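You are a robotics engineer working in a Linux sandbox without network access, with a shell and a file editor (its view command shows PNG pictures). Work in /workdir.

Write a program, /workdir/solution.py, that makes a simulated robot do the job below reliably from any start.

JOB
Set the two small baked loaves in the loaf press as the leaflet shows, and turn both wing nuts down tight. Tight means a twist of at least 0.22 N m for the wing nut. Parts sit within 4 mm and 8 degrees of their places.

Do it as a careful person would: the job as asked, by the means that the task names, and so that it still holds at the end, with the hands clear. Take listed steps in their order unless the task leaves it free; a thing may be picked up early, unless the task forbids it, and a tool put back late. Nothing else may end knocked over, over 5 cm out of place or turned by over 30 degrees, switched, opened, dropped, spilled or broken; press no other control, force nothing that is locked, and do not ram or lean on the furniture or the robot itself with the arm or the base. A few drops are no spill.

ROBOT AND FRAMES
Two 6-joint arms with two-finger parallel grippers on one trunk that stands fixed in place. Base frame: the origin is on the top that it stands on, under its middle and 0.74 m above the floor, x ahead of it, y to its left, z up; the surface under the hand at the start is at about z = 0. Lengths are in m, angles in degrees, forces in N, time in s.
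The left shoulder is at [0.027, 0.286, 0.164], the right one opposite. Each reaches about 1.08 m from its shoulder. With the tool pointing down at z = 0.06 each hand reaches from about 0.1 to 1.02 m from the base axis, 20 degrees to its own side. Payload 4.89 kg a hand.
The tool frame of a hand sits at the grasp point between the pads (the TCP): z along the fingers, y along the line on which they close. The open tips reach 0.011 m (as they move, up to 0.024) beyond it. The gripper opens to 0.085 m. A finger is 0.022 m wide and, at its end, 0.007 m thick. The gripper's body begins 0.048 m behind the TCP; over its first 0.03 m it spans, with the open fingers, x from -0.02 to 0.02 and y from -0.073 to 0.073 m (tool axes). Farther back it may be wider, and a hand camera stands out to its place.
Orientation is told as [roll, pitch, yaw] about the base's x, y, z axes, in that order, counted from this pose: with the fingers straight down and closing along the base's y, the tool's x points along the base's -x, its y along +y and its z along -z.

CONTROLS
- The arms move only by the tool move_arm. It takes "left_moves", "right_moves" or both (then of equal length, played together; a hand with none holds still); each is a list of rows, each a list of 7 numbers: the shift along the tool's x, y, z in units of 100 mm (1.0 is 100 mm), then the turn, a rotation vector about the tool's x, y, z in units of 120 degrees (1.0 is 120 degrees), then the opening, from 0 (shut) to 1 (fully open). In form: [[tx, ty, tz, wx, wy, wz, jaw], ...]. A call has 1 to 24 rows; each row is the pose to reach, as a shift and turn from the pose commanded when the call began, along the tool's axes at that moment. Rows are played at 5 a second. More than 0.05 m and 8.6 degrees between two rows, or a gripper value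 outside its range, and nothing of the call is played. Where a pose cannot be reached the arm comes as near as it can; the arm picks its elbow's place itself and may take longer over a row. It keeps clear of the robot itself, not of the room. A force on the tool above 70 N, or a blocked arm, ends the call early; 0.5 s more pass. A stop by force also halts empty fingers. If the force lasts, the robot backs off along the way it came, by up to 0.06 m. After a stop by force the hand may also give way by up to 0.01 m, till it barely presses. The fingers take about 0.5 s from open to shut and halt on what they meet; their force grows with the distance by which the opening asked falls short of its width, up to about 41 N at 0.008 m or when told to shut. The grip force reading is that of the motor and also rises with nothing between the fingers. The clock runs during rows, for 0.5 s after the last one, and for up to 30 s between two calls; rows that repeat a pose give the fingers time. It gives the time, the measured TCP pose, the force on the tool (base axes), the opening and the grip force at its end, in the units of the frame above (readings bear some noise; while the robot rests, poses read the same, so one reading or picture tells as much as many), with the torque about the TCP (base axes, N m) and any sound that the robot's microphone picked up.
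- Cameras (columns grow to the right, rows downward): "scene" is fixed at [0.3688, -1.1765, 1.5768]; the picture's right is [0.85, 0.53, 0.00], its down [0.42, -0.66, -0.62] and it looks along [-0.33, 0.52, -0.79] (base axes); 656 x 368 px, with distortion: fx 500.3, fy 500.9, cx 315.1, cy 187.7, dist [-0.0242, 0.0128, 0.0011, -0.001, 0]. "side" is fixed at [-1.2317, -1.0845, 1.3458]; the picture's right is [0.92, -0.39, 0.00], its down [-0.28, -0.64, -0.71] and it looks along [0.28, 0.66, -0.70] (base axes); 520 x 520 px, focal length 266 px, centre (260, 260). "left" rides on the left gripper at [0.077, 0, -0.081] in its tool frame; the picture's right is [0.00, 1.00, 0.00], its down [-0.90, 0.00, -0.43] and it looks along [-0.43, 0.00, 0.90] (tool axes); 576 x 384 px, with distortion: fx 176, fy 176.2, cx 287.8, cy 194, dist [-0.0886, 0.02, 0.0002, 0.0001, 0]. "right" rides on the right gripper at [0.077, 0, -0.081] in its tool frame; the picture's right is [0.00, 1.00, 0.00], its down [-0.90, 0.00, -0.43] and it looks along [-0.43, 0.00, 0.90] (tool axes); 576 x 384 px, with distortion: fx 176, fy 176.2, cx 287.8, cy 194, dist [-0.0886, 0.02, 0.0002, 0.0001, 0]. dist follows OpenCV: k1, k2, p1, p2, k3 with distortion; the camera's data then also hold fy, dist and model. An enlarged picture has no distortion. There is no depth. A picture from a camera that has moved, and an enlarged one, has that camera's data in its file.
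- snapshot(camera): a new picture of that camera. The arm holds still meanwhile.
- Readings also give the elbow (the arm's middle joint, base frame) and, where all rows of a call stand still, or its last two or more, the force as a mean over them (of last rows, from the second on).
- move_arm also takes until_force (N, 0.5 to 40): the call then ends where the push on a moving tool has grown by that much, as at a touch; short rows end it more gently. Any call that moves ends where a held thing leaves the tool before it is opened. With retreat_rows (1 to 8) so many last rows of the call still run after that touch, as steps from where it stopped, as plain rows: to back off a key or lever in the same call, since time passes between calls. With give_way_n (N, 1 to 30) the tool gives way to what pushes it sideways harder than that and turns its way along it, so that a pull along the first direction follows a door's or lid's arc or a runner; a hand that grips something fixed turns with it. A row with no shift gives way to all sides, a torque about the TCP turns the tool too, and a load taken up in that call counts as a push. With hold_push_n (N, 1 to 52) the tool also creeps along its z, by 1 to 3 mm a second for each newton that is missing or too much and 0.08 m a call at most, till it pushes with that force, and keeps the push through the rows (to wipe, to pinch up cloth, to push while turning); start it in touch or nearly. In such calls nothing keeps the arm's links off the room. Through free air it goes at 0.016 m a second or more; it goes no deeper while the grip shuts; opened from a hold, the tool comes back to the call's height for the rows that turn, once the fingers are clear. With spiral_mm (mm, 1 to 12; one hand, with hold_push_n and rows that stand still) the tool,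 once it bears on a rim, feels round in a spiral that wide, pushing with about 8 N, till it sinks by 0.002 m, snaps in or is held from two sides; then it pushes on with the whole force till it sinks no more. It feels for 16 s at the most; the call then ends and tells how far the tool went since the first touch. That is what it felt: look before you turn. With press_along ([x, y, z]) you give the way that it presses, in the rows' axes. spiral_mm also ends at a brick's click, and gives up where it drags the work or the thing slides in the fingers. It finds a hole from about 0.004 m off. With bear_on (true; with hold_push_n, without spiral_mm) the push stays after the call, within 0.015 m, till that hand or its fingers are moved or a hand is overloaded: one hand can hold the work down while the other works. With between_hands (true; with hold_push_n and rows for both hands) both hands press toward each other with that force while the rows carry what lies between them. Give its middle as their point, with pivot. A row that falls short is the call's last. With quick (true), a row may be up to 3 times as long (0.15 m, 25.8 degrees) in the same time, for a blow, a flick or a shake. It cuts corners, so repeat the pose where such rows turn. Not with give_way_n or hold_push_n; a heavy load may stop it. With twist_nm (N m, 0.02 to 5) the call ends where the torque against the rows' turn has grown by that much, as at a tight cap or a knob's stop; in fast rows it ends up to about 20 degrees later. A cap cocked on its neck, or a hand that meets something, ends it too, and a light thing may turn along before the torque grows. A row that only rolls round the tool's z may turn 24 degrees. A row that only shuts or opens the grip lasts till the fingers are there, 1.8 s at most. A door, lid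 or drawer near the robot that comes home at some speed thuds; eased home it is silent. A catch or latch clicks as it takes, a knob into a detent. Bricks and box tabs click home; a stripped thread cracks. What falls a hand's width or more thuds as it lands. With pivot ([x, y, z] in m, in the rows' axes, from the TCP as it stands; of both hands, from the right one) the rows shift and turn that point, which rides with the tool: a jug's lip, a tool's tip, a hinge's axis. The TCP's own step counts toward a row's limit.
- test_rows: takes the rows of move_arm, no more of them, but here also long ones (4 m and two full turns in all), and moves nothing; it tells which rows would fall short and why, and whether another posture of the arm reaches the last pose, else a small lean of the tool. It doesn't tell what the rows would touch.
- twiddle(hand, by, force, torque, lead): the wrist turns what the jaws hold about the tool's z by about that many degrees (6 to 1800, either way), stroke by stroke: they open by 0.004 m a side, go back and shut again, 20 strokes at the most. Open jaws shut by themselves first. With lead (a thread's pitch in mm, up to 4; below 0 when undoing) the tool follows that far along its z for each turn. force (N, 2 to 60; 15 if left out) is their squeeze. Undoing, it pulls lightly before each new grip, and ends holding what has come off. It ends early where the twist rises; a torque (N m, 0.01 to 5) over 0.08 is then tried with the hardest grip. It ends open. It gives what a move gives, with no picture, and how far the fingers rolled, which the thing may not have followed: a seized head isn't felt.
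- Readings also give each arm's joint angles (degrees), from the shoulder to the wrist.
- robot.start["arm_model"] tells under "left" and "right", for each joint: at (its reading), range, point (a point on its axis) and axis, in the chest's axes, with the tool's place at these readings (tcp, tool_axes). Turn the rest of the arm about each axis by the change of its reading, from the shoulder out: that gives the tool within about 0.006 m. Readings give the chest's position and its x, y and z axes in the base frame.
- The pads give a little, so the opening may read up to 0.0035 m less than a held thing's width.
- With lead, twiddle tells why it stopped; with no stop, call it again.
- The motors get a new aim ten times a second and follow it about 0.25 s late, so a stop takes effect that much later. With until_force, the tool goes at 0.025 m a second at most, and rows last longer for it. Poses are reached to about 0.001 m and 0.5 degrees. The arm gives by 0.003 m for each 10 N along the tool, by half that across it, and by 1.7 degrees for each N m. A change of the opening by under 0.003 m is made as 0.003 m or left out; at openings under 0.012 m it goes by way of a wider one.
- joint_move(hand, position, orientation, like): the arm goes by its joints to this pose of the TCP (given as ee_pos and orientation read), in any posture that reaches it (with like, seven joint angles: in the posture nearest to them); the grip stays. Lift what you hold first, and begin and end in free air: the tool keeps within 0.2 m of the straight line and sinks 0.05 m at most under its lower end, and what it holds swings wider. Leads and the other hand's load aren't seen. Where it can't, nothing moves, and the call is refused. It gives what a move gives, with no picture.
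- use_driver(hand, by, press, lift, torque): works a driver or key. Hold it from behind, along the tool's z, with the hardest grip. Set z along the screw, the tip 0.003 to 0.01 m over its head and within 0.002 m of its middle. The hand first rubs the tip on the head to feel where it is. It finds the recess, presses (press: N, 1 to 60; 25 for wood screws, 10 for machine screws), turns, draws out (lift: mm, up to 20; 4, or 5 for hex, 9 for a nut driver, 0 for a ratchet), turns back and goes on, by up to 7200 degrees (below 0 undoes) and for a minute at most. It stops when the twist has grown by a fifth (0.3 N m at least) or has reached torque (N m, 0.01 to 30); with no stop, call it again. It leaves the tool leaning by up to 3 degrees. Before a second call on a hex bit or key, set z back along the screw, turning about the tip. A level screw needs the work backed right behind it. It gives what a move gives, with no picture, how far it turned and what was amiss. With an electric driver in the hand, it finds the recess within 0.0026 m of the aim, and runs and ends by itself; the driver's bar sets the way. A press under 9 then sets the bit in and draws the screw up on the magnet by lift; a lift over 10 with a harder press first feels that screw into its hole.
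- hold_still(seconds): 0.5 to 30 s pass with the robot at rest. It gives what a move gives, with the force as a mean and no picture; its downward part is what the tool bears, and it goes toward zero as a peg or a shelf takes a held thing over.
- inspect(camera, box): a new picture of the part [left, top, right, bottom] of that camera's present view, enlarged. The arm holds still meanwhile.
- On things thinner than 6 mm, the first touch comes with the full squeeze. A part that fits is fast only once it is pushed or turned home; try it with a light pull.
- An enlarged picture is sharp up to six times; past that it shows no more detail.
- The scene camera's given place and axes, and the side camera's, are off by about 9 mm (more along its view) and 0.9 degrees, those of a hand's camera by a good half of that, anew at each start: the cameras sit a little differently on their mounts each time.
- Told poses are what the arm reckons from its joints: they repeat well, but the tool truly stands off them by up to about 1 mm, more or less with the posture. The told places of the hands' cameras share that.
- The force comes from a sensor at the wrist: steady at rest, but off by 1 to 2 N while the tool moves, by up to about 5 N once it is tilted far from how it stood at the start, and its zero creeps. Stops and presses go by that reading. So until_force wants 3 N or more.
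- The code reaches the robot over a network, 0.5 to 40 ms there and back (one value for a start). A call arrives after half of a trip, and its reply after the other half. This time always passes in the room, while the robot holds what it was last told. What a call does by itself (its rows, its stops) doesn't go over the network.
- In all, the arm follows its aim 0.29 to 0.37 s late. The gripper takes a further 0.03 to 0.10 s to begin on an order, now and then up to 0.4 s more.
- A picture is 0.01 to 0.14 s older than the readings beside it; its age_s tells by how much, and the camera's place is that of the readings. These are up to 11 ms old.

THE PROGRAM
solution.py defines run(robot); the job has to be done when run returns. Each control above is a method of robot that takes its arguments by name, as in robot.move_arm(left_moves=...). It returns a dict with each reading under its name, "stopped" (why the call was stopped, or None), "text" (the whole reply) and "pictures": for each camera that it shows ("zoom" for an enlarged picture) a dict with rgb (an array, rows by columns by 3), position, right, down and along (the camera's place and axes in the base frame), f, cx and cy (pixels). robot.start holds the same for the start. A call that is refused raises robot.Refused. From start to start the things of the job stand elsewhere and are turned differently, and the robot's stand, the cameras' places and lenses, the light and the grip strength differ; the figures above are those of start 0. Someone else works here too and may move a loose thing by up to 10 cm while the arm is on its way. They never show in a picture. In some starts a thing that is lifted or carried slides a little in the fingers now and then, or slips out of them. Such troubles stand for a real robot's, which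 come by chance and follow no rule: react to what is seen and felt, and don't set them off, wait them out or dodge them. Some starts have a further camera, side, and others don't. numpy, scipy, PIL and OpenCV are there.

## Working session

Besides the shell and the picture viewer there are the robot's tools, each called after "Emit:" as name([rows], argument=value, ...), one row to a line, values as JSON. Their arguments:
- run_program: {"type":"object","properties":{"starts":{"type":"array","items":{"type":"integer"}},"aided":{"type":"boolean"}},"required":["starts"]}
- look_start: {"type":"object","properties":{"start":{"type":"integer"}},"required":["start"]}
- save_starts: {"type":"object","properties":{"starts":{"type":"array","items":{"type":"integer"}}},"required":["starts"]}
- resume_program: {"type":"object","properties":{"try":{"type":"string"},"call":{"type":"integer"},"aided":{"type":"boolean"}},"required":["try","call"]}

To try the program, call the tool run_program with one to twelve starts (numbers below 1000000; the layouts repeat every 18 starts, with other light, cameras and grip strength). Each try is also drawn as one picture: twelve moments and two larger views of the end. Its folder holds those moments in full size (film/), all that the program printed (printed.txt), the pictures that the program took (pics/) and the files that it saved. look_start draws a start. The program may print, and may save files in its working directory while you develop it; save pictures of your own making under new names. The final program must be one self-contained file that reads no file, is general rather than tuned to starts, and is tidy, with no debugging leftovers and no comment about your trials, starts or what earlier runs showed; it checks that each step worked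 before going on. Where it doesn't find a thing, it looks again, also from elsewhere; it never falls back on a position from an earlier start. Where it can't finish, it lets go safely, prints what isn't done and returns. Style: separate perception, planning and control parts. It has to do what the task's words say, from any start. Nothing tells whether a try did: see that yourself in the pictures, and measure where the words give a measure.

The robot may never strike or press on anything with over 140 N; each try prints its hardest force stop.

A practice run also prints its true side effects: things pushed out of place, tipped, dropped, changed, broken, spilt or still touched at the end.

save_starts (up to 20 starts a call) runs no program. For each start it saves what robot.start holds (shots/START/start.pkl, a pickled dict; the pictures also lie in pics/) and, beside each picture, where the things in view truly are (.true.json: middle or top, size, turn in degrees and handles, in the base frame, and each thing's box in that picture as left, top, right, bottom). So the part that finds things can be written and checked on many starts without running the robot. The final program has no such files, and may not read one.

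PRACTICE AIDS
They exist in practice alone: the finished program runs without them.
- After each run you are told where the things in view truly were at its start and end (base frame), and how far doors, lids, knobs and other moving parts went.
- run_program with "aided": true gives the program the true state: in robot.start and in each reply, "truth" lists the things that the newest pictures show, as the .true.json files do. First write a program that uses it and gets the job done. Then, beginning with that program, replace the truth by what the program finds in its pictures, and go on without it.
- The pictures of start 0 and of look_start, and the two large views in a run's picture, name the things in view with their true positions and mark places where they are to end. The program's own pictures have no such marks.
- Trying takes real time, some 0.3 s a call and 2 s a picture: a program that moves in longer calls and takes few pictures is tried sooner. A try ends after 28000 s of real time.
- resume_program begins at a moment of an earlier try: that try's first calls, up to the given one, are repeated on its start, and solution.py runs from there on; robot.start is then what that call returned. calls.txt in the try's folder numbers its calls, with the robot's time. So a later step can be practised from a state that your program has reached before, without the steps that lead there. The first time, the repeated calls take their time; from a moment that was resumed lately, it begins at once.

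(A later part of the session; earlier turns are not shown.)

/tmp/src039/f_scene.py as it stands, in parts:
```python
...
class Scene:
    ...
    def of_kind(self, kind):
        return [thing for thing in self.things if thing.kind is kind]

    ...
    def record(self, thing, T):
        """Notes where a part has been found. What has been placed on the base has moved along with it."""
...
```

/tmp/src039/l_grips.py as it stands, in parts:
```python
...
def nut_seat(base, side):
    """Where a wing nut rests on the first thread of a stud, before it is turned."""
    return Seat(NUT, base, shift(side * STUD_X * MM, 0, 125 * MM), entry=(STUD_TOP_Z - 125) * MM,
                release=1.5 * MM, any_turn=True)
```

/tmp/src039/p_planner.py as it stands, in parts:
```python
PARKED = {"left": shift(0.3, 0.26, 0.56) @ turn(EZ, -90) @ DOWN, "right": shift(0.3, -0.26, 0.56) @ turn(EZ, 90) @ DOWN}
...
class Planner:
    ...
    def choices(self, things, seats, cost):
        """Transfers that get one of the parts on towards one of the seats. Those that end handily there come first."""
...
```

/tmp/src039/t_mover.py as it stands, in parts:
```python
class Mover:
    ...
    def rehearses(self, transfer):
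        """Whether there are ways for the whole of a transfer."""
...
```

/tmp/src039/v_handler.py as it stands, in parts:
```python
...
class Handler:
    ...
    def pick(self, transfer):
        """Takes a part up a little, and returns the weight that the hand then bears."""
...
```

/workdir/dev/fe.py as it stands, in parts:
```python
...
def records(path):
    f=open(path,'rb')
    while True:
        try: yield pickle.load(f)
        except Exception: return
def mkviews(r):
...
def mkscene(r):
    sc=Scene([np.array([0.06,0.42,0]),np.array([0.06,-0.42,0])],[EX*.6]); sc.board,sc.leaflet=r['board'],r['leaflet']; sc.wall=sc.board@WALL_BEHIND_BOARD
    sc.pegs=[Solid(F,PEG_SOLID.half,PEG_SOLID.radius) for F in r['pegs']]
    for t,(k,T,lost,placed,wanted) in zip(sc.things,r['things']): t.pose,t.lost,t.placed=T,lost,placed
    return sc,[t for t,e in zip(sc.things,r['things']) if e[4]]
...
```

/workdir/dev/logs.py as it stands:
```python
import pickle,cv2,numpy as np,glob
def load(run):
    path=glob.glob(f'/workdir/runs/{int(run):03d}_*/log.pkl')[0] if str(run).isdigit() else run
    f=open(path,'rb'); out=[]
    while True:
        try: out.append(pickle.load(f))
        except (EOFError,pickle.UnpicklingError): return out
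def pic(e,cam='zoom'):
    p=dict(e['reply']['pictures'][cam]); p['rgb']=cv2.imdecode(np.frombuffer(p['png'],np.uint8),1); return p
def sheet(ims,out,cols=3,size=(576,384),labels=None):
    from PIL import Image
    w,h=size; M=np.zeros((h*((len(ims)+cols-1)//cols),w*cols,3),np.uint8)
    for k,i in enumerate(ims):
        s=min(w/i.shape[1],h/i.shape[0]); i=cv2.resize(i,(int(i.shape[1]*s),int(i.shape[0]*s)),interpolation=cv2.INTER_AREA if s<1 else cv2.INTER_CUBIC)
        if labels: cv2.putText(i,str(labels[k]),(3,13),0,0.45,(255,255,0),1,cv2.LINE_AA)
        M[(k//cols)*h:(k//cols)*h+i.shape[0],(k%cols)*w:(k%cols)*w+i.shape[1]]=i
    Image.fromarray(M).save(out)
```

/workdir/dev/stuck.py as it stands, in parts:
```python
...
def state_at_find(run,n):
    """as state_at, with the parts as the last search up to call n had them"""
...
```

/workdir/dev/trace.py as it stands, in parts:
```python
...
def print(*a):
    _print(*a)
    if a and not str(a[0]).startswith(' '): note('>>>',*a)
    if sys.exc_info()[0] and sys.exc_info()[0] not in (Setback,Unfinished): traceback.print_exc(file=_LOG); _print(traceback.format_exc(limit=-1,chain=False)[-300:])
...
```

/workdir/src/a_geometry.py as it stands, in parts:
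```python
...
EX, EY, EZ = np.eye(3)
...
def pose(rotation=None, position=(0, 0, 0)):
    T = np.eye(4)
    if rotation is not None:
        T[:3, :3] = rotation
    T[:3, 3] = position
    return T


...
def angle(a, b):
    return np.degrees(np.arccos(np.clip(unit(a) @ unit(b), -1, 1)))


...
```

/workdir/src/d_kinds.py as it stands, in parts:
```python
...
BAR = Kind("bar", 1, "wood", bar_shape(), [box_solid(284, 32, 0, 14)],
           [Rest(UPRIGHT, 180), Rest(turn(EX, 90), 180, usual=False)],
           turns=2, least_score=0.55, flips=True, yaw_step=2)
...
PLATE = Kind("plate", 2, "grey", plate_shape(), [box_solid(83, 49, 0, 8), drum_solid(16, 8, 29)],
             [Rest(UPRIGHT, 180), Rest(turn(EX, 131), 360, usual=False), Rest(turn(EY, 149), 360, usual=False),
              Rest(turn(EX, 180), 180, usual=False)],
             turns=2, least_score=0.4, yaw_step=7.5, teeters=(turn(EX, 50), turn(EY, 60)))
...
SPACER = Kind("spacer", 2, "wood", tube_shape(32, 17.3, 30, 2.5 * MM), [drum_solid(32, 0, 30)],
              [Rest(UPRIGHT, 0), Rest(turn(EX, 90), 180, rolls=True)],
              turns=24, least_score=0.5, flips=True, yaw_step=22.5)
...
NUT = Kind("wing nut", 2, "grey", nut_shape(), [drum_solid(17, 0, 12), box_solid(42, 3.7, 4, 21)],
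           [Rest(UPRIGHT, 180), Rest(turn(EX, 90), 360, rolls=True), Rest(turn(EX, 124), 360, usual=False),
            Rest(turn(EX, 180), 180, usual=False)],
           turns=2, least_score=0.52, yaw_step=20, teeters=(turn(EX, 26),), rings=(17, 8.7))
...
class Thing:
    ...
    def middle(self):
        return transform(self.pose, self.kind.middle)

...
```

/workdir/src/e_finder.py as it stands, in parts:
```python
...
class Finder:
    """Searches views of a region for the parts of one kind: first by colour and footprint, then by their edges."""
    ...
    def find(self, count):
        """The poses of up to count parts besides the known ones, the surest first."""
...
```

```bash
cd /workdir && cat src/e_finder.py; cat dev/why.py; cat dev/ringev.py | head -40
```

```text
# ======================================================================================
# Perception: finding the board and the parts
# ======================================================================================

def square(point, reach):
    """The region (x from, x to, y from, y to) round a point."""
    return point[0] - reach, point[0] + reach, point[1] - reach, point[1] + reach


class Plan:
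    """A level grid over a region, on which views can be laid together."""

    def __init__(self, region, step):
        self.step = step
        self.x, self.y = np.meshgrid(np.arange(*region[:2], step), np.arange(*region[2:], step))

    def points(self, z):
        return np.stack([self.x, self.y, z + 0 * self.x], -1)

    def cells(self, points):
        """The rows and the columns of points."""
        steps = np.rint((points[..., :2] - [self.x[0, 0], self.y[0, 0]]) / self.step).astype(int)
        return steps[..., 1], steps[..., 0]

    def material(self, views, name, z, besides=()):
        """The mean likelihood of a material at a height, leaving out the pixels of some known parts."""
        total, count = np.zeros(self.x.shape, np.float32), np.zeros(self.x.shape, np.float32)
        for view in views:
            pixels = view.project(self.points(z))[0]
            known = np.zeros_like(view.filled, np.uint8)
            for thing in besides:
                known |= view.silhouette(thing.kind.shape, thing.pose)
            free = view.open_pixels() & (cv2.dilate(known, np.ones((5, 5))) == 0)
            shown = sample(free.astype(np.uint8), pixels) > 0
            total += shown * sample(view.material(name), pixels)
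            count += shown
        return total / np.maximum(count, 1)

    def roundness(self, views, z, diameters):
        """How well the edges that the views show at a height follow circles round each cell."""
        total, count = np.zeros(self.x.shape, complex), np.zeros(self.x.shape)
        for view in views:
            pixels = view.project(self.points(z))[0]
            shown = sample(view.open_pixels().astype(np.uint8), pixels)
            levels = np.log(sample(view.blurred(0.8), pixels))
            slopes = cv2.Sobel(levels, -1, 1, 0) + 1j * cv2.Sobel(levels, -1, 0, 1)
            total += shown * (slopes ** 2).sum(2) / ((np.abs(slopes) ** 2).sum(2) + 0.15)
            count += shown
        half = int(max(diameters) * MM / 2 / self.step) + 2
        spokes = self.step * np.add.outer(1j * np.arange(-half, half + 1), np.arange(-half, half + 1))
        rims = [np.clip(1 - np.abs(np.abs(spokes) - diameter * MM / 2) / self.step, 0, 1) for diameter in diameters]
        circles = [rim / rim.sum() * np.exp(-2j * np.angle(spokes)) for rim in rims]
        return np.min([signal.fftconvolve(total / np.maximum(count, 1), circle, "same").real for circle in circles], 0)

    def stencil(self, shape, T, band):
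        """A filter that takes the mean over a shape's footprint, less the mean over a band round it."""
        half = int((np.abs(transform(T, shape.corners)[:, :2]).max() + band) / self.step) + 2
        inside = np.zeros((2 * half + 1, 2 * half + 1), np.uint8)
        for piece in shape.pieces:
            outline = np.rint(8 * (transform(T, piece)[:, :2] / self.step + half)).astype(np.int32)
            cv2.fillConvexPoly(inside, cv2.convexHull(outline), 1, shift=3)
        around = band_round(inside, band / self.step)
        return (inside / inside.sum() - around / around.sum()).astype(np.float32)


def band_round(mask, width):
    gaps = cv2.distanceTransform(1 - mask, cv2.DIST_L2, 3)
    return (gaps > 0) & (gaps <= max(width, 1.5))


def lone_peaks(image, reach):
    """How far each peak of an image stands out from whatever runs on for a reach to two opposite sides."""
    ways = ring(2 * reach / MM, 0, sides=24)[:12, :2].round()
    stripes = np.max([np.minimum(*(ndimage.shift(image, side * way, order=0) for side in (-1, 1))) for way in ways], 0)
    return (image - stripes.clip(0)) * (image == ndimage.maximum_filter(image, 7))


def board_hue(views):
    """The hue of the green board as one camera shows it."""
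    hues = np.vstack([view.hues()[view.filled][::23] for view in views])
    green = np.array(PLAIN_GREEN)
    for reach in (0.22, 0.15, 0.1, 0.1):
        near = np.linalg.norm(hues - green, axis=1) < reach
        if near.any():
            green = np.median(hues[near], 0)
    return green


def find_board(views, region):
    """The pose of the green board, with its y pointing away from the robot, or None."""
    plan = Plan(region, 3 * MM)
    height = 2 * BOARD_SOLID.half[2]
    green = ndimage.binary_opening(plan.material(views, "green", height) > 0.6, iterations=3)
    if green.sum() * plan.step ** 2 < BOARD_SOLID.half[0] * BOARD_SOLID.half[1]:
        return None
    corners = cv2.boxPoints(cv2.minAreaRect(np.c_[plan.x[green], plan.y[green]].astype(np.float32))).astype(float)
    length = max(corners[1] - corners[0], corners[2] - corners[1], key=np.linalg.norm)
    guess = shift(*corners.mean(0)) @ turn(EZ, heading(length * -np.sign(length[1])))
    return fit_shape(BOARD_SHAPE, guess, views, 14 * MM, belief([0.02, 0.02, 1e-6], [1e-4, 1e-4, 3]), 0.8 * MM).pose


def find_leaflet(views, board):
    """The pose of the leaflet that stands behind the board."""
    hold = belief([0.03, 0.03, 1e-6], [1e-4, 1e-4, 3])
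    fits = [fit_shape(LEAFLET_SHAPE, board @ shift(x=along) @ LEAFLET_BEHIND_BOARD, views, 16 * MM, hold, 1 * MM)
            for along in (0, -0.025, 0.025)]
    return max(fits, key=lambda fit: fit.score).pose


class Ground:
    """The table top and solids on it, on which parts come to rest."""
    TIPPINGS = [np.array([np.eye(3)] + [turn(axis, step)[:3, :3] for axis in ring(2000, 0, sides=24)])
                for step in (8, 8, 8, 8, 4, 2, 1)]

    def __init__(self, solids):
        self.solids = solids

    def heights(self, points):
        """The height of the topmost surface at the place of each point."""
        heights = np.zeros(points.shape[:-1])
        for solid in self.solids:
            near = ((points[..., :2] > solid.low[:2]) & (points[..., :2] < solid.high[:2])).all(-1)
            if near.any():
                heights[near] = np.maximum(heights[near], solid.tops(points[near]))
        return heights

    def gap(self, kind, T):
        """How far a part stays from all that could carry it; below zero where it is sunk into something."""
        points = transform(T, kind.surface)
        low, high = points.min(0) - 0.02, points.max(0) + 0.02
        near = [solid for solid in self.solids if (solid.low < high).all() and (solid.high > low).all()]
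        return min([points[:, 2].min()] + [solid.distances(points).min() for solid in near])

    def level(self, kind, T):
        """The pose of a part that is set down, without tipping, on what is under its middle."""
        return moved(T, EZ * (self.heights(transform(T, [kind.middle]))[0] - transform(T, kind.skin)[:, 2].min()))

    def resting(self, kind, T):
        """The poses in which a part may come to rest at a place: level, and tipped over whatever is uneven there."""
        poses, centre = [self.level(kind, T)], transform(T, kind.centre)
        plan = Plan(square(centre, 1.5 * kind.radius + 0.02), max(1.5 * MM, kind.radius / 60))
        relief, points = ndimage.maximum_filter(self.heights(plan.points(0)), 2), transform(T, kind.surface)
        if np.ptp(relief[plan.cells(points + 5 * MM * unit(points - centre))]) < MM:
            return poses
        for pivot in centre + np.vstack([0 * EZ, ring(min(kind.radius / 3 / MM, 16), 0, sides=6)]):
            R = np.eye(3)
            for tippings in self.TIPPINGS:
                tipped = pivot * [1, 1, 0] + (points - pivot) @ (tippings @ R).swapaxes(1, 2)
                lifts = (relief[plan.cells(tipped)] - tipped[..., 2]).max(1)
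                R = tippings[(lifts + 1e-6 * np.sign(np.arange(len(lifts)))).argmin()] @ R
            settled = pose(R, (*pivot[:2], lifts.min())) @ shift(*-pivot) @ T
            if all(turn_between(settled, known) > 5 or distance(settled, known) > 4 * MM for known in poses):
                poses.append(settled)
        return poses


def find_bar(views, board, region):
    """Roughly the pose of the bar, by the streak of wood that it makes on the board; or None."""
    plan, height = Plan(region, 3 * MM), 2 * BOARD_SOLID.half[2]
    on_board = ndimage.binary_erosion(Ground([BOARD_SOLID.at(board)]).heights(plan.points(0)), iterations=6)
    wood = on_board * sum(plan.material(views, name, height + 0.01) for name in ("wood", "crust"))
    guesses = [shift(z=height) @ turn(EZ, yaw) for yaw in np.arange(0, 180, BAR.yaw_step)]
    responses = np.array([cv2.filter2D(wood, -1, plan.stencil(BAR.shape, T, 8 * MM)) for T in guesses])
    best, *peak = np.unravel_index(responses.argmax(), responses.shape)
    return moved(guesses[best], plan.points(0)[tuple(peak)]) if responses.max() > 0.3 else None


def colour_contrast(kind, T, views):
    """How much more of the part's material its silhouette holds than a band round it."""
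    contrasts, weights = [], []
    for view in views:
        pixels, depth = view.project(transform(T, kind.shape.corners))
        band = 4 * MM * view.f / depth.mean()
        low, high = (np.clip(end, 0, view.size).astype(int) for end in (pixels.min(0) - band, pixels.max(0) + band + 2))
        if (high - low).min() > 4:
            window = np.s_[low[1]:high[1], low[0]:high[0]]
            inside, shown = view.silhouette(kind.shape, T, low, high - low), view.open_pixels()[window]
            likely = view.material(kind.tint)[window]
            within, around = likely[shown & (inside > 0)], likely[shown & band_round(inside, band)]
            if len(around) > 20 and len(within) > 0.3 * inside.sum() > 0:
                contrasts.append(within.mean() - around.mean())
                weights.append(len(within) * (depth.mean() / view.f) ** 2)  # the area in sight
    return float(np.average(contrasts, weights=weights)) if contrasts else 0.0


def top_likeness(kind, T, view):
    """How well the colours on top of an upright part, a little inside its outline, suit its material."""
    body = kind.shape.pieces[0]
    outline = body[ConvexHull(body[:, :2]).vertices, :2]
    band = 0.75 * np.linspace(outline, np.roll(outline, 1, 0), 8, endpoint=False).reshape(-1, 2)
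    probes = transform(T, np.c_[band, np.full(len(band), body[:, 2].max())])
    probes = probes[view.sees(probes)]
    return float(sample(view.material(kind.material), view.project(probes)[0][None]).mean()) if len(probes) else 0.0


def resting_belief(T, level, rolls=False, spread=8 * MM):
    """What is known beforehand of a part that rests at about a pose."""
    rise, tilt = (0.15 * MM, 0.15) if level else (4 * MM, 7)
    hold = belief([spread, spread, rise], [tilt, tilt, 20])
    if rolls and level:
        axis = T[:3, 2]
        hold[3:, 3:] = belief(1, [0.7, 15, 20], pose(np.c_[unit(np.cross(axis, EZ)), axis, EZ]))[3:, 3:]
    return hold


def hollowness(walls, T, views):
    """Above zero where the edges inside a hollow part are seen, and below zero where they ought to be but are not."""
    matches = [EdgeMatch(view, walls, T, 3 * MM) for view in views]
    support = sum((match.pull(T, 1.2 * MM)[4] - 0.25).sum() for match in matches if match.count)
    return support / (len(views) * len(walls.samples))


def judged(kind, fit, views):
    """A fit whose score also counts what is seen within its silhouette."""
    if fit.score == 0:
        return fit
    inner = 0.0 if kind.walls is None else hollowness(kind.walls, fit.pose, views)
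    colour = min(1.0, colour_contrast(kind, fit.pose, views) / 0.8)
    return replace(fit, score=(0.6 * fit.score + 0.4 * colour + 0.7 * inner) * min(1.0, 0.5 + fit.seen))


class Finder:
    """Searches views of a region for the parts of one kind: first by colour and footprint, then by their edges."""
    HOPELESS_SCORE, GOOD_SCORE, SURE_SCORE = 0.3, 0.45, 0.68
    LEAST_CONTRAST = 0.12

    def __init__(self, kind, views, region, scene):
        self.kind, self.views, self.region, self.scene = kind, views, region, scene
        self.floor, self.heap, self.world = scene.floor(), scene.heap(), Ground(scene.solids())
        self.alike = [thing for thing in scene.known() if thing.kind.material == kind.material]
        self.least_score = self.HOPELESS_SCORE if kind is BASE else self.GOOD_SCORE  # much of the base may be covered

    def find(self, count):
        """The poses of up to count parts besides the known ones, the surest first."""
        usual, unusual = ([rest for rest in self.kind.rests if rest.usual == usual] for usual in (True, False))
        piled = [rest for rest in self.kind.rests if not rest.raised]
        fits = []
        stages = ((usual, self.floor, self.alike), (unusual, self.floor, self.alike), (piled, self.heap, ()))
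        for rests, ground, besides in stages:
            places = itertools.islice(self._places(rests, ground, besides), count + 4)
            while len(self._apart(fits, self.SURE_SCORE)) < count and rests and (guesses := next(places, None)):
                fits.append(self._best_fit(guesses, ground))
        if self.kind.rings and len(self._apart(fits, self.least_score)) < count:
            last_seen = [thing.pose for thing in self.scene.of_kind(self.kind) if thing.lost and thing.pose is not None]
            fits += [self._outline_fit(guesses) for guesses in [[T] for T in last_seen] + self._ring_places(count + 3)]
        return self._apart(fits, self.least_score)[:count]

    def misses(self, thing):
        """Whether the views show the place of a known part, and the part is not there."""
        (x, y, _), views = thing.middle, self._showing(thing.middle)
        if not (views and self.region[0] < x < self.region[1] and self.region[2] < y < self.region[3]):
            return False
        fit = self.scene.fitted(thing, views, thing.pose, 4 * MM, thing.resting_belief())
        return fit.seen > 0.3 and judged(self.kind, fit, views).score < self.least_score

    def _showing(self, point):
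        """The views in which nothing but other parts may hide a point."""
        for view in self.views:
            view.blockers = []
        return [view for view in self.views if view.sees(point[None])[0]]

    def _apart(self, fits, least_score):
        """The poses of the good fits, the best first, without those in the place of a known part or a better fit."""
        middles, poses = [thing.middle for thing in self.scene.known() if thing.kind is self.kind], []
        for fit in sorted(fits, key=lambda fit: -fit.score):
            middle = transform(fit.pose, self.kind.middle)
            nearest = min((np.hypot(*(middle - taken)[:2]) for taken in middles), default=np.inf)
            if fit.score > least_score and nearest > min(0.6 * self.kind.radius, 0.03):
                middles.append(middle)
                poses.append(fit.pose)
        return poses

    def _places(self, rests, ground, besides):
        """For one place after the other, the likeliest first: the (rest, pose) guesses that suit the colours there."""
        kind = self.kind
        plan = Plan(self.region, 3 * MM if kind.radius > 0.04 else 1.5 * MM)
        relief, guesses, responses = ground.heights(plan.points(0)), [], []
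        for rest in rests:
            height = np.ptp(transform(rest.tip, kind.shape.pieces[0])[:, 2])
            likely = plan.material(self.views, kind.tint, relief + rest.raised + kind.colour_level * height, besides)
            for yaw in np.arange(0, max(rest.period, 1), kind.yaw_step):
                guesses.append((rest, kind.lying(rest, yaw)))
                responses.append(cv2.filter2D(likely, -1, plan.stencil(kind.shape, guesses[-1][1], 8 * MM)))
        responses = np.array(responses)
        peaks = lone_peaks(responses.max(0), 1.6 * kind.radius / plan.step)
        peaks *= Ground(self.scene.furniture()).heights(plan.points(0)) == 0
        while peaks.max() > self.LEAST_CONTRAST:
            peak = np.unravel_index(peaks.argmax(), peaks.shape)
            gaps = np.hypot(plan.x - plan.x[peak], plan.y - plan.y[peak])
            near = gaps < 8 * MM
            local, x, y = responses[:, near], plan.x[near], plan.y[near]
            order = np.argsort(-local.max(1))
            if kind.radius > 0.04:
                order = [k for rest in rests for k in [k for k in order if guesses[k][0] is rest][:3]]
            yield [(guesses[k][0], shift(x[local[k].argmax()], y[local[k].argmax()]) @ guesses[k][1]) for k in order]
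            peaks[gaps < min(1.2 * kind.radius, 0.05)] = 0

    def _ring_places(self, count):
        """For the places where the circles of the part's hub show best on top of something: guesses of its pose."""
        kind, peaks = self.kind, []
        rests = [rest for rest in kind.rests if rest.tilt % 180 < 1 and not rest.raised]
        tops = [(self.region[::2], self.region[1::2], 0.0)]
        tops += [(solid.low[:2], solid.high[:2], solid.high[2]) for solid in self.heap.solids]
        for (low, high, z), rest in itertools.product(tops, rests):
            low, high = np.maximum(low, self.region[::2]), np.minimum(high, self.region[1::2])
            if (low < high).all():
                level = Ground([]).level(kind, kind.lying(rest, 0))
                plan = Plan(np.c_[np.subtract(low, kind.radius), np.add(high, kind.radius)].ravel(), 0.8 * MM)
                roundness = plan.roundness(self.views, z + kind.solids[0].at(level).high[2], kind.rings)
                tips = (roundness > self.LEAST_CONTRAST) & (roundness == ndimage.maximum_filter(roundness, 9))
                peaks += [(value, shift(*point), level) for value, point in zip(roundness[tips], plan.points(z)[tips])]
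        places = []
        for _, place, level in sorted(peaks, key=lambda peak: -peak[0]):
            if len(places) < count and all(distance(place @ level, guesses[0]) > 5 * MM for guesses in places):
                guesses = [place @ turn(EZ, yaw) @ level for yaw in range(0, 1 if kind.is_round else 180, 15)]
                places += filter(None, [[T for T in guesses if abs(self.world.gap(kind, T)) < 3 * MM]])
        return places

    def _outline_fit(self, guesses):
        """The best fit from some guesses that goes by edges alone, and so has to show a little more of them."""
        fits = [self.scene.fitted(Thing(self.kind), self.views, T, 4 * MM, resting_belief(T, level))
                for T in guesses for level in (True, False)]
        fit = max(fits, key=lambda fit: fit.score)
        doubt = self._doubt(self.kind.rests[0], fit.pose)
        return replace(fit, score=0.9 * (fit.score * min(1.0, 0.5 + fit.seen) - doubt))

    def _best_fit(self, guesses, ground):
        """The best fit from the guesses at one place; a doubtful one is tried again from all round it."""
        views = self._showing(transform(ground.level(self.kind, guesses[0][1]), self.kind.middle)) or self.views
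        tried = sorted(((self._rested_fit(rest, guess, ground, views), rest, guess) for rest, guess in guesses),
                       key=lambda entry: entry[0].score)
        best = tried[-1][0]
        for _, rest, guess in {id(entry[1]): entry for entry in tried}.values():
            for way in ring(16, 0, sides=6):
                if self.HOPELESS_SCORE < best.score < self.SURE_SCORE:
                    again = self._rested_fit(rest, moved(guess, way), ground, views)
                    best = max(best, again, key=lambda fit: fit.score)
        if self.kind.walls:  # a hollow part has the same outline with its opening at the other end
            turned = best.pose @ self.kind.flip
            if hollowness(self.kind.walls, turned, views) > hollowness(self.kind.walls, best.pose, views) + 0.04:
                return replace(best, pose=turned)
        return best

    def _rested_fit(self, rest, guess, ground, views):
        fits = []
        for T in ground.resting(self.kind, guess):
            level = turn_between(T, guess) < 0.5
            hold = resting_belief(T, level, rest.rolls)
            fit = fit_shape(self.kind.shape, moved(T, EZ * rest.raised), views, 6 * MM, hold)
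            if fit.score > self.HOPELESS_SCORE and not level:
                fit = fit_shape(self.kind.shape, fit.pose, views, 5 * MM, hold)
            fit = judged(self.kind, fit, views)
            fits.append(replace(fit, score=fit.score - self._doubt(rest, fit.pose)))
        return max(fits, key=lambda fit: fit.score)

    def _doubt(self, rest, T):
        """What speaks against a pose: it is rare, unsupported or refuted, or a known part has its colour there."""
        explained = any(Ground(thing.solids()).heights(transform(T, [self.kind.middle])).any() for thing in self.alike)
        unsupported = 0.0 if rest.raised else np.clip(abs(self.world.gap(self.kind, T)) / MM - 2.5, 0, 10)
        refutations = sum(self.kind.is_alike(T, refuted)
                          for thing in self.scene.of_kind(self.kind) for refuted in thing.refuted)
        untouched = all(thing.pose is None for thing in self.scene.of_kind(self.kind))
        return (0.12 if untouched else 0.04) * (not rest.usual) + 0.04 * unsupported + 0.08 * (explained + refutations)
"""why.py RUN:n:kind ...: the first finder calls after call n, the candidates that they weigh and crops round the truth"""
import sys; args=sys.argv[1:]; sys.argv=['x']
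exec(open('/workdir/dev/fe.py').read())
np.set_printoptions(precision=2,suppress=True)
ims=[];lab=[]
for a in args:
    run,n,k,*cnt=a.split(':'); kind=[x for x in KINDS if k in x.name][0]; left=int(cnt[0]) if cnt else 1
    L=load(f'/workdir/runs/{run}/log.pkl') if 0 else None
    for r in records(f'/workdir/runs/{run}/finds.pkl'):
        if r['n']<int(n): continue
        if left==0: break
        left-=1
        sc,want=mkscene(r); views=mkviews(r); log=[]; o=Finder._apart
        def ap(s,fits,ls):
            if s.kind is kind: log[:]=fits
            return o(s,fits,ls)
        Finder._apart=ap; t0=time.time()
        r['truths']=r['truths'][-3:]
        tr=[v for v in truth_of(r).values() if v[0]==kind.name and not any(np.linalg.norm(t.middle-v[1])<0.008 for t in sc.known() if t.kind is kind)]
        tr.sort(key=lambda v:np.hypot(v[1][0]-np.mean(r['region'][:2]),v[1][1]-np.mean(r['region'][2:])))
        got=Finder(kind,views,r['region'],sc).find(1); Finder._apart=o
        print(a,r['n'],r['who'],len(views),f'{time.time()-t0:.0f}s','true',[((v[1]*1e3).round().tolist(),v[3]) for v in tr],'GOT' if got and tr and np.linalg.norm(transform(got[0],kind.middle)-tr[0][1])<0.004 else 'WRONG' if got else 'none')
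        print('   ',[(round(x.score,2),(transform(x.pose,kind.middle)*1e3).round().astype(int).tolist(),round(angle(x.pose[:3,2],EZ))) for x in sorted(log,key=lambda x:-x.score)[:4]])
        if not tr: continue
        c=tr[0][1]
        for v in views:
            p,d=v.project(c); R=(kind.radius+.035)*v.f/d
            if not v.covers(p): continue
            M=np.array([[150/R,0,150-p[0]*150/R],[0,150/R,150-p[1]*150/R]]); im=cv2.warpAffine(v.rgb,M,(300,300),flags=cv2.INTER_CUBIC)
            for T in got:
                P=transform(T,kind.shape.outline(transform(inverse(T),v.eye))[0])
                for u in v.project(P)[0]@M[:,:2].T+M[:,2]: cv2.circle(im,tuple(np.round(u*8).astype(int)),6,(255,0,255),-1,cv2.LINE_AA,3)
            ims.append(im); lab.append(f"{run[-3:]} {r['n']} {r['who'][:8]}")
sheet(ims[:30],'/tmp/s.png',cols=4 if len(ims)<13 else 6,size=(260,260),labels=lab)
"""ringev.py RUN...: the edge-only stage of the finder on the recorded searches for small parts"""
import sys; args=sys.argv[1:]; sys.argv=['x']
exec(open('/workdir/dev/fe.py').read())
for run in args:
    seen=collections.Counter()
    for r in records(f'{run}/finds.pkl'):
        if r['who']=='survey': continue
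        sc,want=mkscene(r); r['truths']=r['truths'][-3:]
        for kind in {t.kind.name:t.kind for t in want if t.lost and t.kind.rings}.values():
            tr=[v for v in truth_of(r).values() if v[0]==kind.name and not any(np.linalg.norm(t.middle-v[1])<0.008 for t in sc.known() if t.kind is kind) and r['region'][0]<v[1][0]<r['region'][1] and r['region'][2]<v[1][1]<r['region'][3]]
            key=(r['who'],kind.name,tuple(np.round(tr[0][1],2)) if tr else None)
            seen[key]+=1
            if seen[key]>(1 if tr else 3): continue
            views=mkviews(r); t0=time.time(); F=Finder(kind,views,r['region'],sc)
            last=[t.pose for t in sc.of_kind(kind) if t.lost and t.pose is not None]
            P=F._ring_places(4); t1=time.time()
            fits=[F._outline_fit(g) for g in [[T] for T in last]+P]
            def tag(f):
                m=transform(f.pose,kind.middle); ti=angle(f.pose[:3,2],EZ)
                if any(np.linalg.norm(m-t.middle)<0.008 for t in sc.known() if t.kind is kind): return 'k'
                ok=[v for v in tr if np.linalg.norm(m-v[1])<0.004]
                return 'X' if not ok else 'T' if min(abs(ti-ok[0][3]),abs(180-ti-ok[0][3]) if kind.flips else 999)<8 else 't'
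            print(run[-3:],r['n'],r['who'][:8],kind.name[-6:],f'{t1-t0:.0f}+{time.time()-t1:.0f}s',[(int(v[1][2]*1e3),v[3]) for v in tr],' '.join(f"{tag(f)}{f.score:.2f}"+' |'*(i==len(last)-1) for i,f in enumerate(fits)),flush=True)
```

```bash
cd /workdir && cat src/d_kinds.py; ls data | head -80; cat dev/sv.py
```

```text
def box_solid(length, width, bottom, top, x=0.0, y=0.0, radius=0.0):
    middle, size = MM * np.array([x, y, (bottom + top) / 2]), MM * np.array([length, width, top - bottom])
    return Solid(shift(*middle), size / 2, radius * MM)


def drum_solid(diameter, bottom, top, x=0.0):
    return box_solid(diameter, diameter, bottom, top, x, radius=diameter / 2)


@dataclass
class Rest:
    """A way in which a part can lie on a level floor."""
    tip: np.ndarray         # its turn from upright
    period: float           # the turn about the vertical that brings it to the same look
    usual: bool = True
    rolls: bool = False     # whether it may also have rolled about its own z
    raised: float = 0.0     # the height of a holder under it

    @property
    def tilt(self):
        return angle(self.tip[:3, 2], EZ)


@dataclass
class Kind:
    name: str
    count: int
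    material: str
    shape: Shape
    solids: list
    rests: list
    turns: int              # how many turns about its z leave it looking the same
    least_score: float      # a right fit to a close view scores more than this
    flips: bool = False     # whether it is the same upside down
    yaw_step: float = 15.0  # how finely its turn has to be guessed before a fit
    walls: Shape = None     # if it is hollow
    colour_level: float = 0.7  # the share of its height at which its colour shows best from above
    teeters: tuple = ()     # tilts from which it falls upright, for standing it up with a less steep hand
    rings: tuple = ()       # for a part that may not stand out by its colour: the diameters of its hub and its bore

    def __post_init__(self):
        corners = self.shape.corners
        self.middle = (corners.min(0) + corners.max(0)) / 2
        self.radius = np.linalg.norm(corners - self.middle, axis=1).max()
        self.skin = np.vstack([corners, self.shape.samples[:, :3]])
        spacing = np.clip(self.radius / 14, 2 * MM, 7 * MM)
        self.surface = sparse(np.vstack([self.skin, self.shape.face_points()]), spacing)
        masses = [solid.half.prod() for solid in self.solids]
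        self.centre = np.average([solid.frame[:3, 3] for solid in self.solids], 0, masses)
        self.flip = shift(z=2 * self.middle[2]) @ turn(EX, 180)
        flips = [np.eye(4), self.flip][:1 + self.flips]
        self.symmetries = np.array([turn(EZ, 360 * k / self.turns) @ flip for flip in flips for k in range(self.turns)])

    @property
    def is_round(self):
        return self.turns > 2

    @property
    def tint(self):
        """The material that tells it from the table, from which wooden parts differ only by being yellower."""
        return "yellow wood" if self.material == "wood" else self.material

    @property
    def landings(self):
        """The ways in which it may be let go on a level floor."""
        steady = [rest for rest in self.rests if rest.usual and not rest.raised]
        return steady + [Rest(tip, 360) for tip in self.teeters]

    def landed(self, T):
        """The pose in which it comes to rest when it is let go on a level floor."""
        if not any(5 < angle(T[:3, 2], EZ) < angle(tip[:3, 2], EZ) + 10 for tip in self.teeters):
            return T
        points = transform(T, self.skin)
        pivot = points[points[:, 2].argmin()]
        return shift(*pivot) @ aligning(T[:3, 2], EZ) @ shift(*-pivot) @ T

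    def is_alike(self, A, B):
        """Whether it looks about the same in two poses."""
        return any(distance(A, T) < 4 * MM and turn_between(A, T) < 10 for T in B @ self.symmetries)

    def lying(self, rest, yaw):
        """Its pose in a rest with its middle at the origin."""
        return turn(EZ, yaw) @ rest.tip @ shift(*-self.middle)


UPRIGHT = np.eye(4)
BASE = Kind("base", 1, "blue", base_shape(),
            [box_solid(290, 100, 0, SEAT_Z)] + [box_solid(*ridge) for ridge in RIDGES]
            + [drum_solid(*size, x) for x in (-STUD_X, STUD_X)
               for size in ((15, SEAT_Z, SHOULDER_Z), (8, SHOULDER_Z, STUD_TOP_Z))],
            [Rest(UPRIGHT, 180)], turns=2, least_score=0.38, yaw_step=3)
BAR = Kind("bar", 1, "wood", bar_shape(), [box_solid(284, 32, 0, 14)],
           [Rest(UPRIGHT, 180), Rest(turn(EX, 90), 180, usual=False)],
           turns=2, least_score=0.55, flips=True, yaw_step=2)
MOULD = Kind("mould", 2, "grey", mould_shape(),
             [box_solid(92, 3, 0, 54, y=y) for y in (-27.5, 27.5)]
             + [box_solid(3, 58, 0, 54, x=x) for x in (-44.5, 44.5)] + [box_solid(92, 58, 0, 3)],
             [Rest(UPRIGHT, 180), Rest(turn(EX, 180), 180, usual=False)]
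             + [Rest(turn(axis, tip), 180, usual=False) for axis in (EX, EY) for tip in (-90, 90)],
             turns=2, least_score=0.38, yaw_step=7.5, walls=mould_walls(), colour_level=1)
PLATE = Kind("plate", 2, "grey", plate_shape(), [box_solid(83, 49, 0, 8), drum_solid(16, 8, 29)],
             [Rest(UPRIGHT, 180), Rest(turn(EX, 131), 360, usual=False), Rest(turn(EY, 149), 360, usual=False),
              Rest(turn(EX, 180), 180, usual=False)],
             turns=2, least_score=0.4, yaw_step=7.5, teeters=(turn(EX, 50), turn(EY, 60)))
LOAF = Kind("loaf", 2, "crust", Shape(3 * MM).add_solid(block(82, 48, 0, 40, inset=5.5), 5.5 * MM, creases=False),
            [box_solid(82, 48, 0, 40, radius=5)],
            [Rest(UPRIGHT, 180), Rest(turn(EX, 90), 180, usual=False), Rest(turn(EY, 90), 180, usual=False)],
            turns=2, least_score=0.33, flips=True, yaw_step=7.5)
SPACER = Kind("spacer", 2, "wood", tube_shape(32, 17.3, 30, 2.5 * MM), [drum_solid(32, 0, 30)],
              [Rest(UPRIGHT, 0), Rest(turn(EX, 90), 180, rolls=True)],
              turns=24, least_score=0.5, flips=True, yaw_step=22.5)
WASHER = Kind("washer", 2, "grey", tube_shape(24, 8.8, 4, 2 * MM), [drum_solid(24, 0, 4)],
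              [Rest(UPRIGHT, 0, raised=8 * MM), Rest(UPRIGHT, 0)],
              turns=24, least_score=0.5, flips=True, rings=(24, 8.8))
NUT = Kind("wing nut", 2, "grey", nut_shape(), [drum_solid(17, 0, 12), box_solid(42, 3.7, 4, 21)],
           [Rest(UPRIGHT, 180), Rest(turn(EX, 90), 360, rolls=True), Rest(turn(EX, 124), 360, usual=False),
            Rest(turn(EX, 180), 180, usual=False)],
           turns=2, least_score=0.52, yaw_step=20, teeters=(turn(EX, 26),), rings=(17, 8.7))
KINDS = (BASE, BAR, MOULD, PLATE, LOAF, SPACER, WASHER, NUT)

BOARD_SHAPE = Shape(12 * MM).add_solid(block(680, 310, 0, 12, inset=1), 1 * MM, creases=False)
BOARD_SOLID = box_solid(680, 310, 0, 12)
PEG_SOLID = drum_solid(13, 12, 25)
LEAFLET_SHAPE = Shape(12 * MM).add_solid(block(420, 326, -0.5, 0.5, y=163), creases=False)
LEAFLET_SOLID = box_solid(424, 332, -150, 4, y=163)
LEAFLET_BEHIND_BOARD = shift(y=0.164) @ turn(EX, 54)
WALL_SOLID = box_solid(3000, 400, 0, 1200, y=200)  # with the window sill that stands out from it
WALL_BEHIND_BOARD = shift(y=0.36)


@dataclass(eq=False)
class Thing:
    kind: Kind
    pose: np.ndarray = None  # where it is, or was last seen
    lost: bool = False
    placed: bool = False
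    seat: "Seat" = None      # where it has been placed
    refuted: tuple = ()      # poses in which a close look has not shown it

    @property
    def middle(self):
        return transform(self.pose, self.kind.middle)

    def resting_belief(self):
        """How far a closer look may correct the pose of the part where it rests."""
        if abs(self.pose[2, 2]) > 0.9995:
            return belief([3 * MM, 3 * MM, 0.15 * MM], [FIXED, FIXED, 20])
        if abs(self.pose[2, 2]) < 0.03:
            return resting_belief(self.pose, True, any(rest.rolls for rest in self.kind.rests), 3 * MM)
        return belief([3 * MM, 3 * MM, 0.4 * MM], [1.5, 1.5, 5])

    def solids(self):
        return [solid.at(self.pose) for solid in self.kind.solids]
017_start54.pkl
017_start55.pkl
017_start56.pkl
017_start57.pkl
017_start60.pkl
017_start62.pkl
017_start63.pkl
017_start64.pkl
017_start65.pkl
017_start66.pkl
017_start67.pkl
017_start68.pkl
027_start54.pkl
027_start56.pkl
027_start57.pkl
027_start58.pkl
027_start59.pkl
027_start62.pkl
027_start63.pkl
027_start66.pkl
027_start68.pkl
027_start69.pkl
027_start70.pkl
027_start71.pkl
030_start100.pkl
030_start101.pkl
030_start90.pkl
030_start91.pkl
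030_start92.pkl
030_start93.pkl
030_start94.pkl
030_start95.pkl
030_start96.pkl
030_start97.pkl
030_start98.pkl
030_start99.pkl
032_start108.pkl
032_start111.pkl
032_start116.pkl
032_start120.pkl
032_start121.pkl
032_start123.pkl
032_start124.pkl
033_start133.pkl
exec(open('/workdir/dev/dv.py').read())
import json,time
def truth_of(start):
    out={}
    for c in ('scene','left','right','side'):
        try:
            for t in json.load(open(f'/workdir/shots/{start%18}/pics/000_{c}.true.json'))['things']: out[(t['name'],round(t['centre'][0],2),round(t['centre'][1],2))]=t
        except FileNotFoundError: pass
    return list(out.values())
class FakeRobot: pass
def load_views(path):
    L=load(path); r=FakeRobot(); st=dict(L[0]['reply']); st['pictures']={c:pic(L[0],c) for c in st['pictures']}; r.start=st
    arms=Arms(r); C={h:HandCamera(arms,h) for h in HANDS}; out=[]
    for s in shots(L):
        if s['hand'] not in HANDS: continue
        p=s['pic']; c=C[s['hand']]; tool=pose(c._told_axes(p)@c.told_axes.T,s['ee'][:3,3])
        v=View(p['rgb'],p['f'],(p['cx']-.5,p['cy']-.5),tool,c.mount); v.gap,v.hand,v.tag,v.n=s['gap'],s['hand'],s['tag'],s['n']; v.blockers=[(hand_shape(v.gap),tool)]; out.append(v)
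    return out,C,L
def survey_of(start):
    V,C,L=load_views(glob.glob(f'/workdir/runs/008_start{start}/log.pkl')[0])
    S=[v for v in V if v.tag=='survey']; sv=[]
    for k in range(0,len(S),4):
        w=stitched(S[k:k+4]); w.hand=S[k].hand; w.blockers=S[k].blockers; sv.append(w)
    return sv,[v for v in V if v.tag=='cal'],C
STARTS=[18,19,20,21,22,23,24,25,26,30,31,33]
def top(view,z=0.012,res=1e-3,ext=(0.03,0.66,-0.48,0.54)):
    X,Y=np.meshgrid(np.arange(ext[1],ext[0],-res),np.arange(ext[3],ext[2],-res),indexing='ij')
    px=view.project(np.stack([X,Y,X*0+z],-1))[0]; im=sample(view.rgb,px); im[~view.covers(px)]=0; return im
```

```bash
cd /workdir && cat > /tmp/t3.py <<'E'
import sys; sys.argv=['x']
exec(open('/workdir/dev/fe.py').read())
for path in sorted(glob.glob('/workdir/runs/03[6-9]_start*/finds.pkl')):
    k=0
    for r in records(path):
        sc,want=mkscene(r)
        pl=[t for t in sc.of_kind(PLATE) if t.placed and not t.lost]
        if not pl or sc.of_kind(BAR)[0].placed: continue
        sp=[t for t in sc.of_kind(SPACER) if t.placed]
        pl=[p for p in pl if all(np.hypot(*(s.middle-p.middle)[:2])>0.02 for s in sp) and r['region'][0]<p.middle[0]<r['region'][1] and r['region'][2]<p.middle[1]<r['region'][3]]
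        if not pl: continue
        k+=1
        if k>2: break
        p=pl[0]; T0=p.pose; p.lost=True; p.placed=False; views=mkviews(r); t0=time.time()
        got=Finder(PLATE,views,r['region'],sc).find(1)
        print(path[14:26],r['n'],r['who'],len(views),f'{time.time()-t0:.0f}s',(T0[:3,3]*1e3).round(),[(((T[:3,3]-T0[:3,3])*1e3).round(1).tolist(),round(angle(T[:3,2],EZ),1)) for T in got],flush=True)
E
OMP_NUM_THREADS=1 timeout 500 python3 /tmp/t3.py > /tmp/t3.out 2>&1 &
cat > /tmp/t4.py <<'E'
import sys; sys.argv=['x']
exec(open('/workdir/dev/fe.py').read())
exec(open('/workdir/dev/stuck.py').read())
np.set_printoptions(precision=1,suppress=True)
for run,n in (('039_start172',636),('039_start172',1500),('039_start174',1330),('039_start173',568),('039_start176',1353)):
    r=next(r for r in records(f'/workdir/runs/{run}/finds.pkl') if r['n']>=n)
    job=state_at_find(run,r['n']); S=job.scene; P=job.planner; job.arms.aim=dict(PARKED)
    sc,want=mkscene(r); views=mkviews(r)
    got=Finder(NUT,views,r['region'],sc).find(1)
    if not got: print(run,r['n'],r['who'],'none'); continue
    for t,u in zip(S.things,sc.things): t.pose,t.lost,t.placed=u.pose,u.lost,u.placed
    nut=[t for t in S.of_kind(NUT) if t.lost][0]; S.record(nut,got[0]); t0=time.time()
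    seats=[nut_seat(S.base,s) for s in (-1,1)]
    seats=[s for s in seats if not any(t.placed and np.hypot(*(t.middle-s.pose[:3,3])[:2])<.01 for t in S.of_kind(NUT))]
    print(run,r['n'],r['who'],(nut.middle*1e3),round(angle(nut.pose[:3,2],EZ)))
    for tr in itertools.islice(P.choices([nut],seats,job._cost),3):
        T=tr.pick.tool; print('   ',tr.hand,round(tr.grip.cost,1),tr.grip.rough,tr.seat.host is not None,'w',round(tr.grip.width*1e3),'z',T[:3,2].round(2).tolist(),job.mover.rehearses(tr),round(time.time()-t0,1),flush=True)
E
OMP_NUM_THREADS=1 timeout 500 python3 /tmp/t4.py; wait; cat /tmp/t3.out
```

```text
039_start172 636 _search_round [252.4 -10.4  39.9] 1
    right 9.5 True False w 27 z [0.0, -0.0, -1.0] True 11.5
    right 9.5 True False w 27 z [0.0, -0.0, -1.0] True 11.7
    right 9.5 True False w 27 z [0.0, -0.0, -1.0] True 11.8
039_start172 1500 _search_round [267.1 100.1  95.2] 1
    left 9.1 True False w 33 z [-0.0, -0.0, -1.0] True 9.7
    left 9.5 True False w 32 z [-0.0, -0.0, -1.0] True 9.8
    left 9.1 True False w 33 z [-0.0, -0.0, -1.0] True 9.9
039_start174 1330 _search_round [276.8 -88.6  93.5] 2
    right 9.2 True False w 29 z [-0.0, -0.0, -1.0] True 10.0
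    right 9.2 True False w 29 z [-0.0, -0.0, -1.0] True 10.0
    right 9.2 True False w 29 z [-0.0, -0.0, -1.0] True 10.0
039_start173 568 _examine [210.2 -58.   31. ] 144
039_start176 1353 _examine [198. 120.  23.] 180
    left 10.0 True False w 42 z [-0.61, -0.61, -0.5] True 59.8
    left 10.0 True False w 42 z [-0.61, -0.61, -0.5] True 59.9
    left 10.0 True False w 42 z [-0.61, -0.61, -0.5] True 60.0
037_start168 360 _search_round 2 12s [294.  99.  73.] [([-3.4, 1.7, 10.0], np.float64(0.1))]
039_start176 1010 refresh 4 18s [203. -49.  76.] []
```

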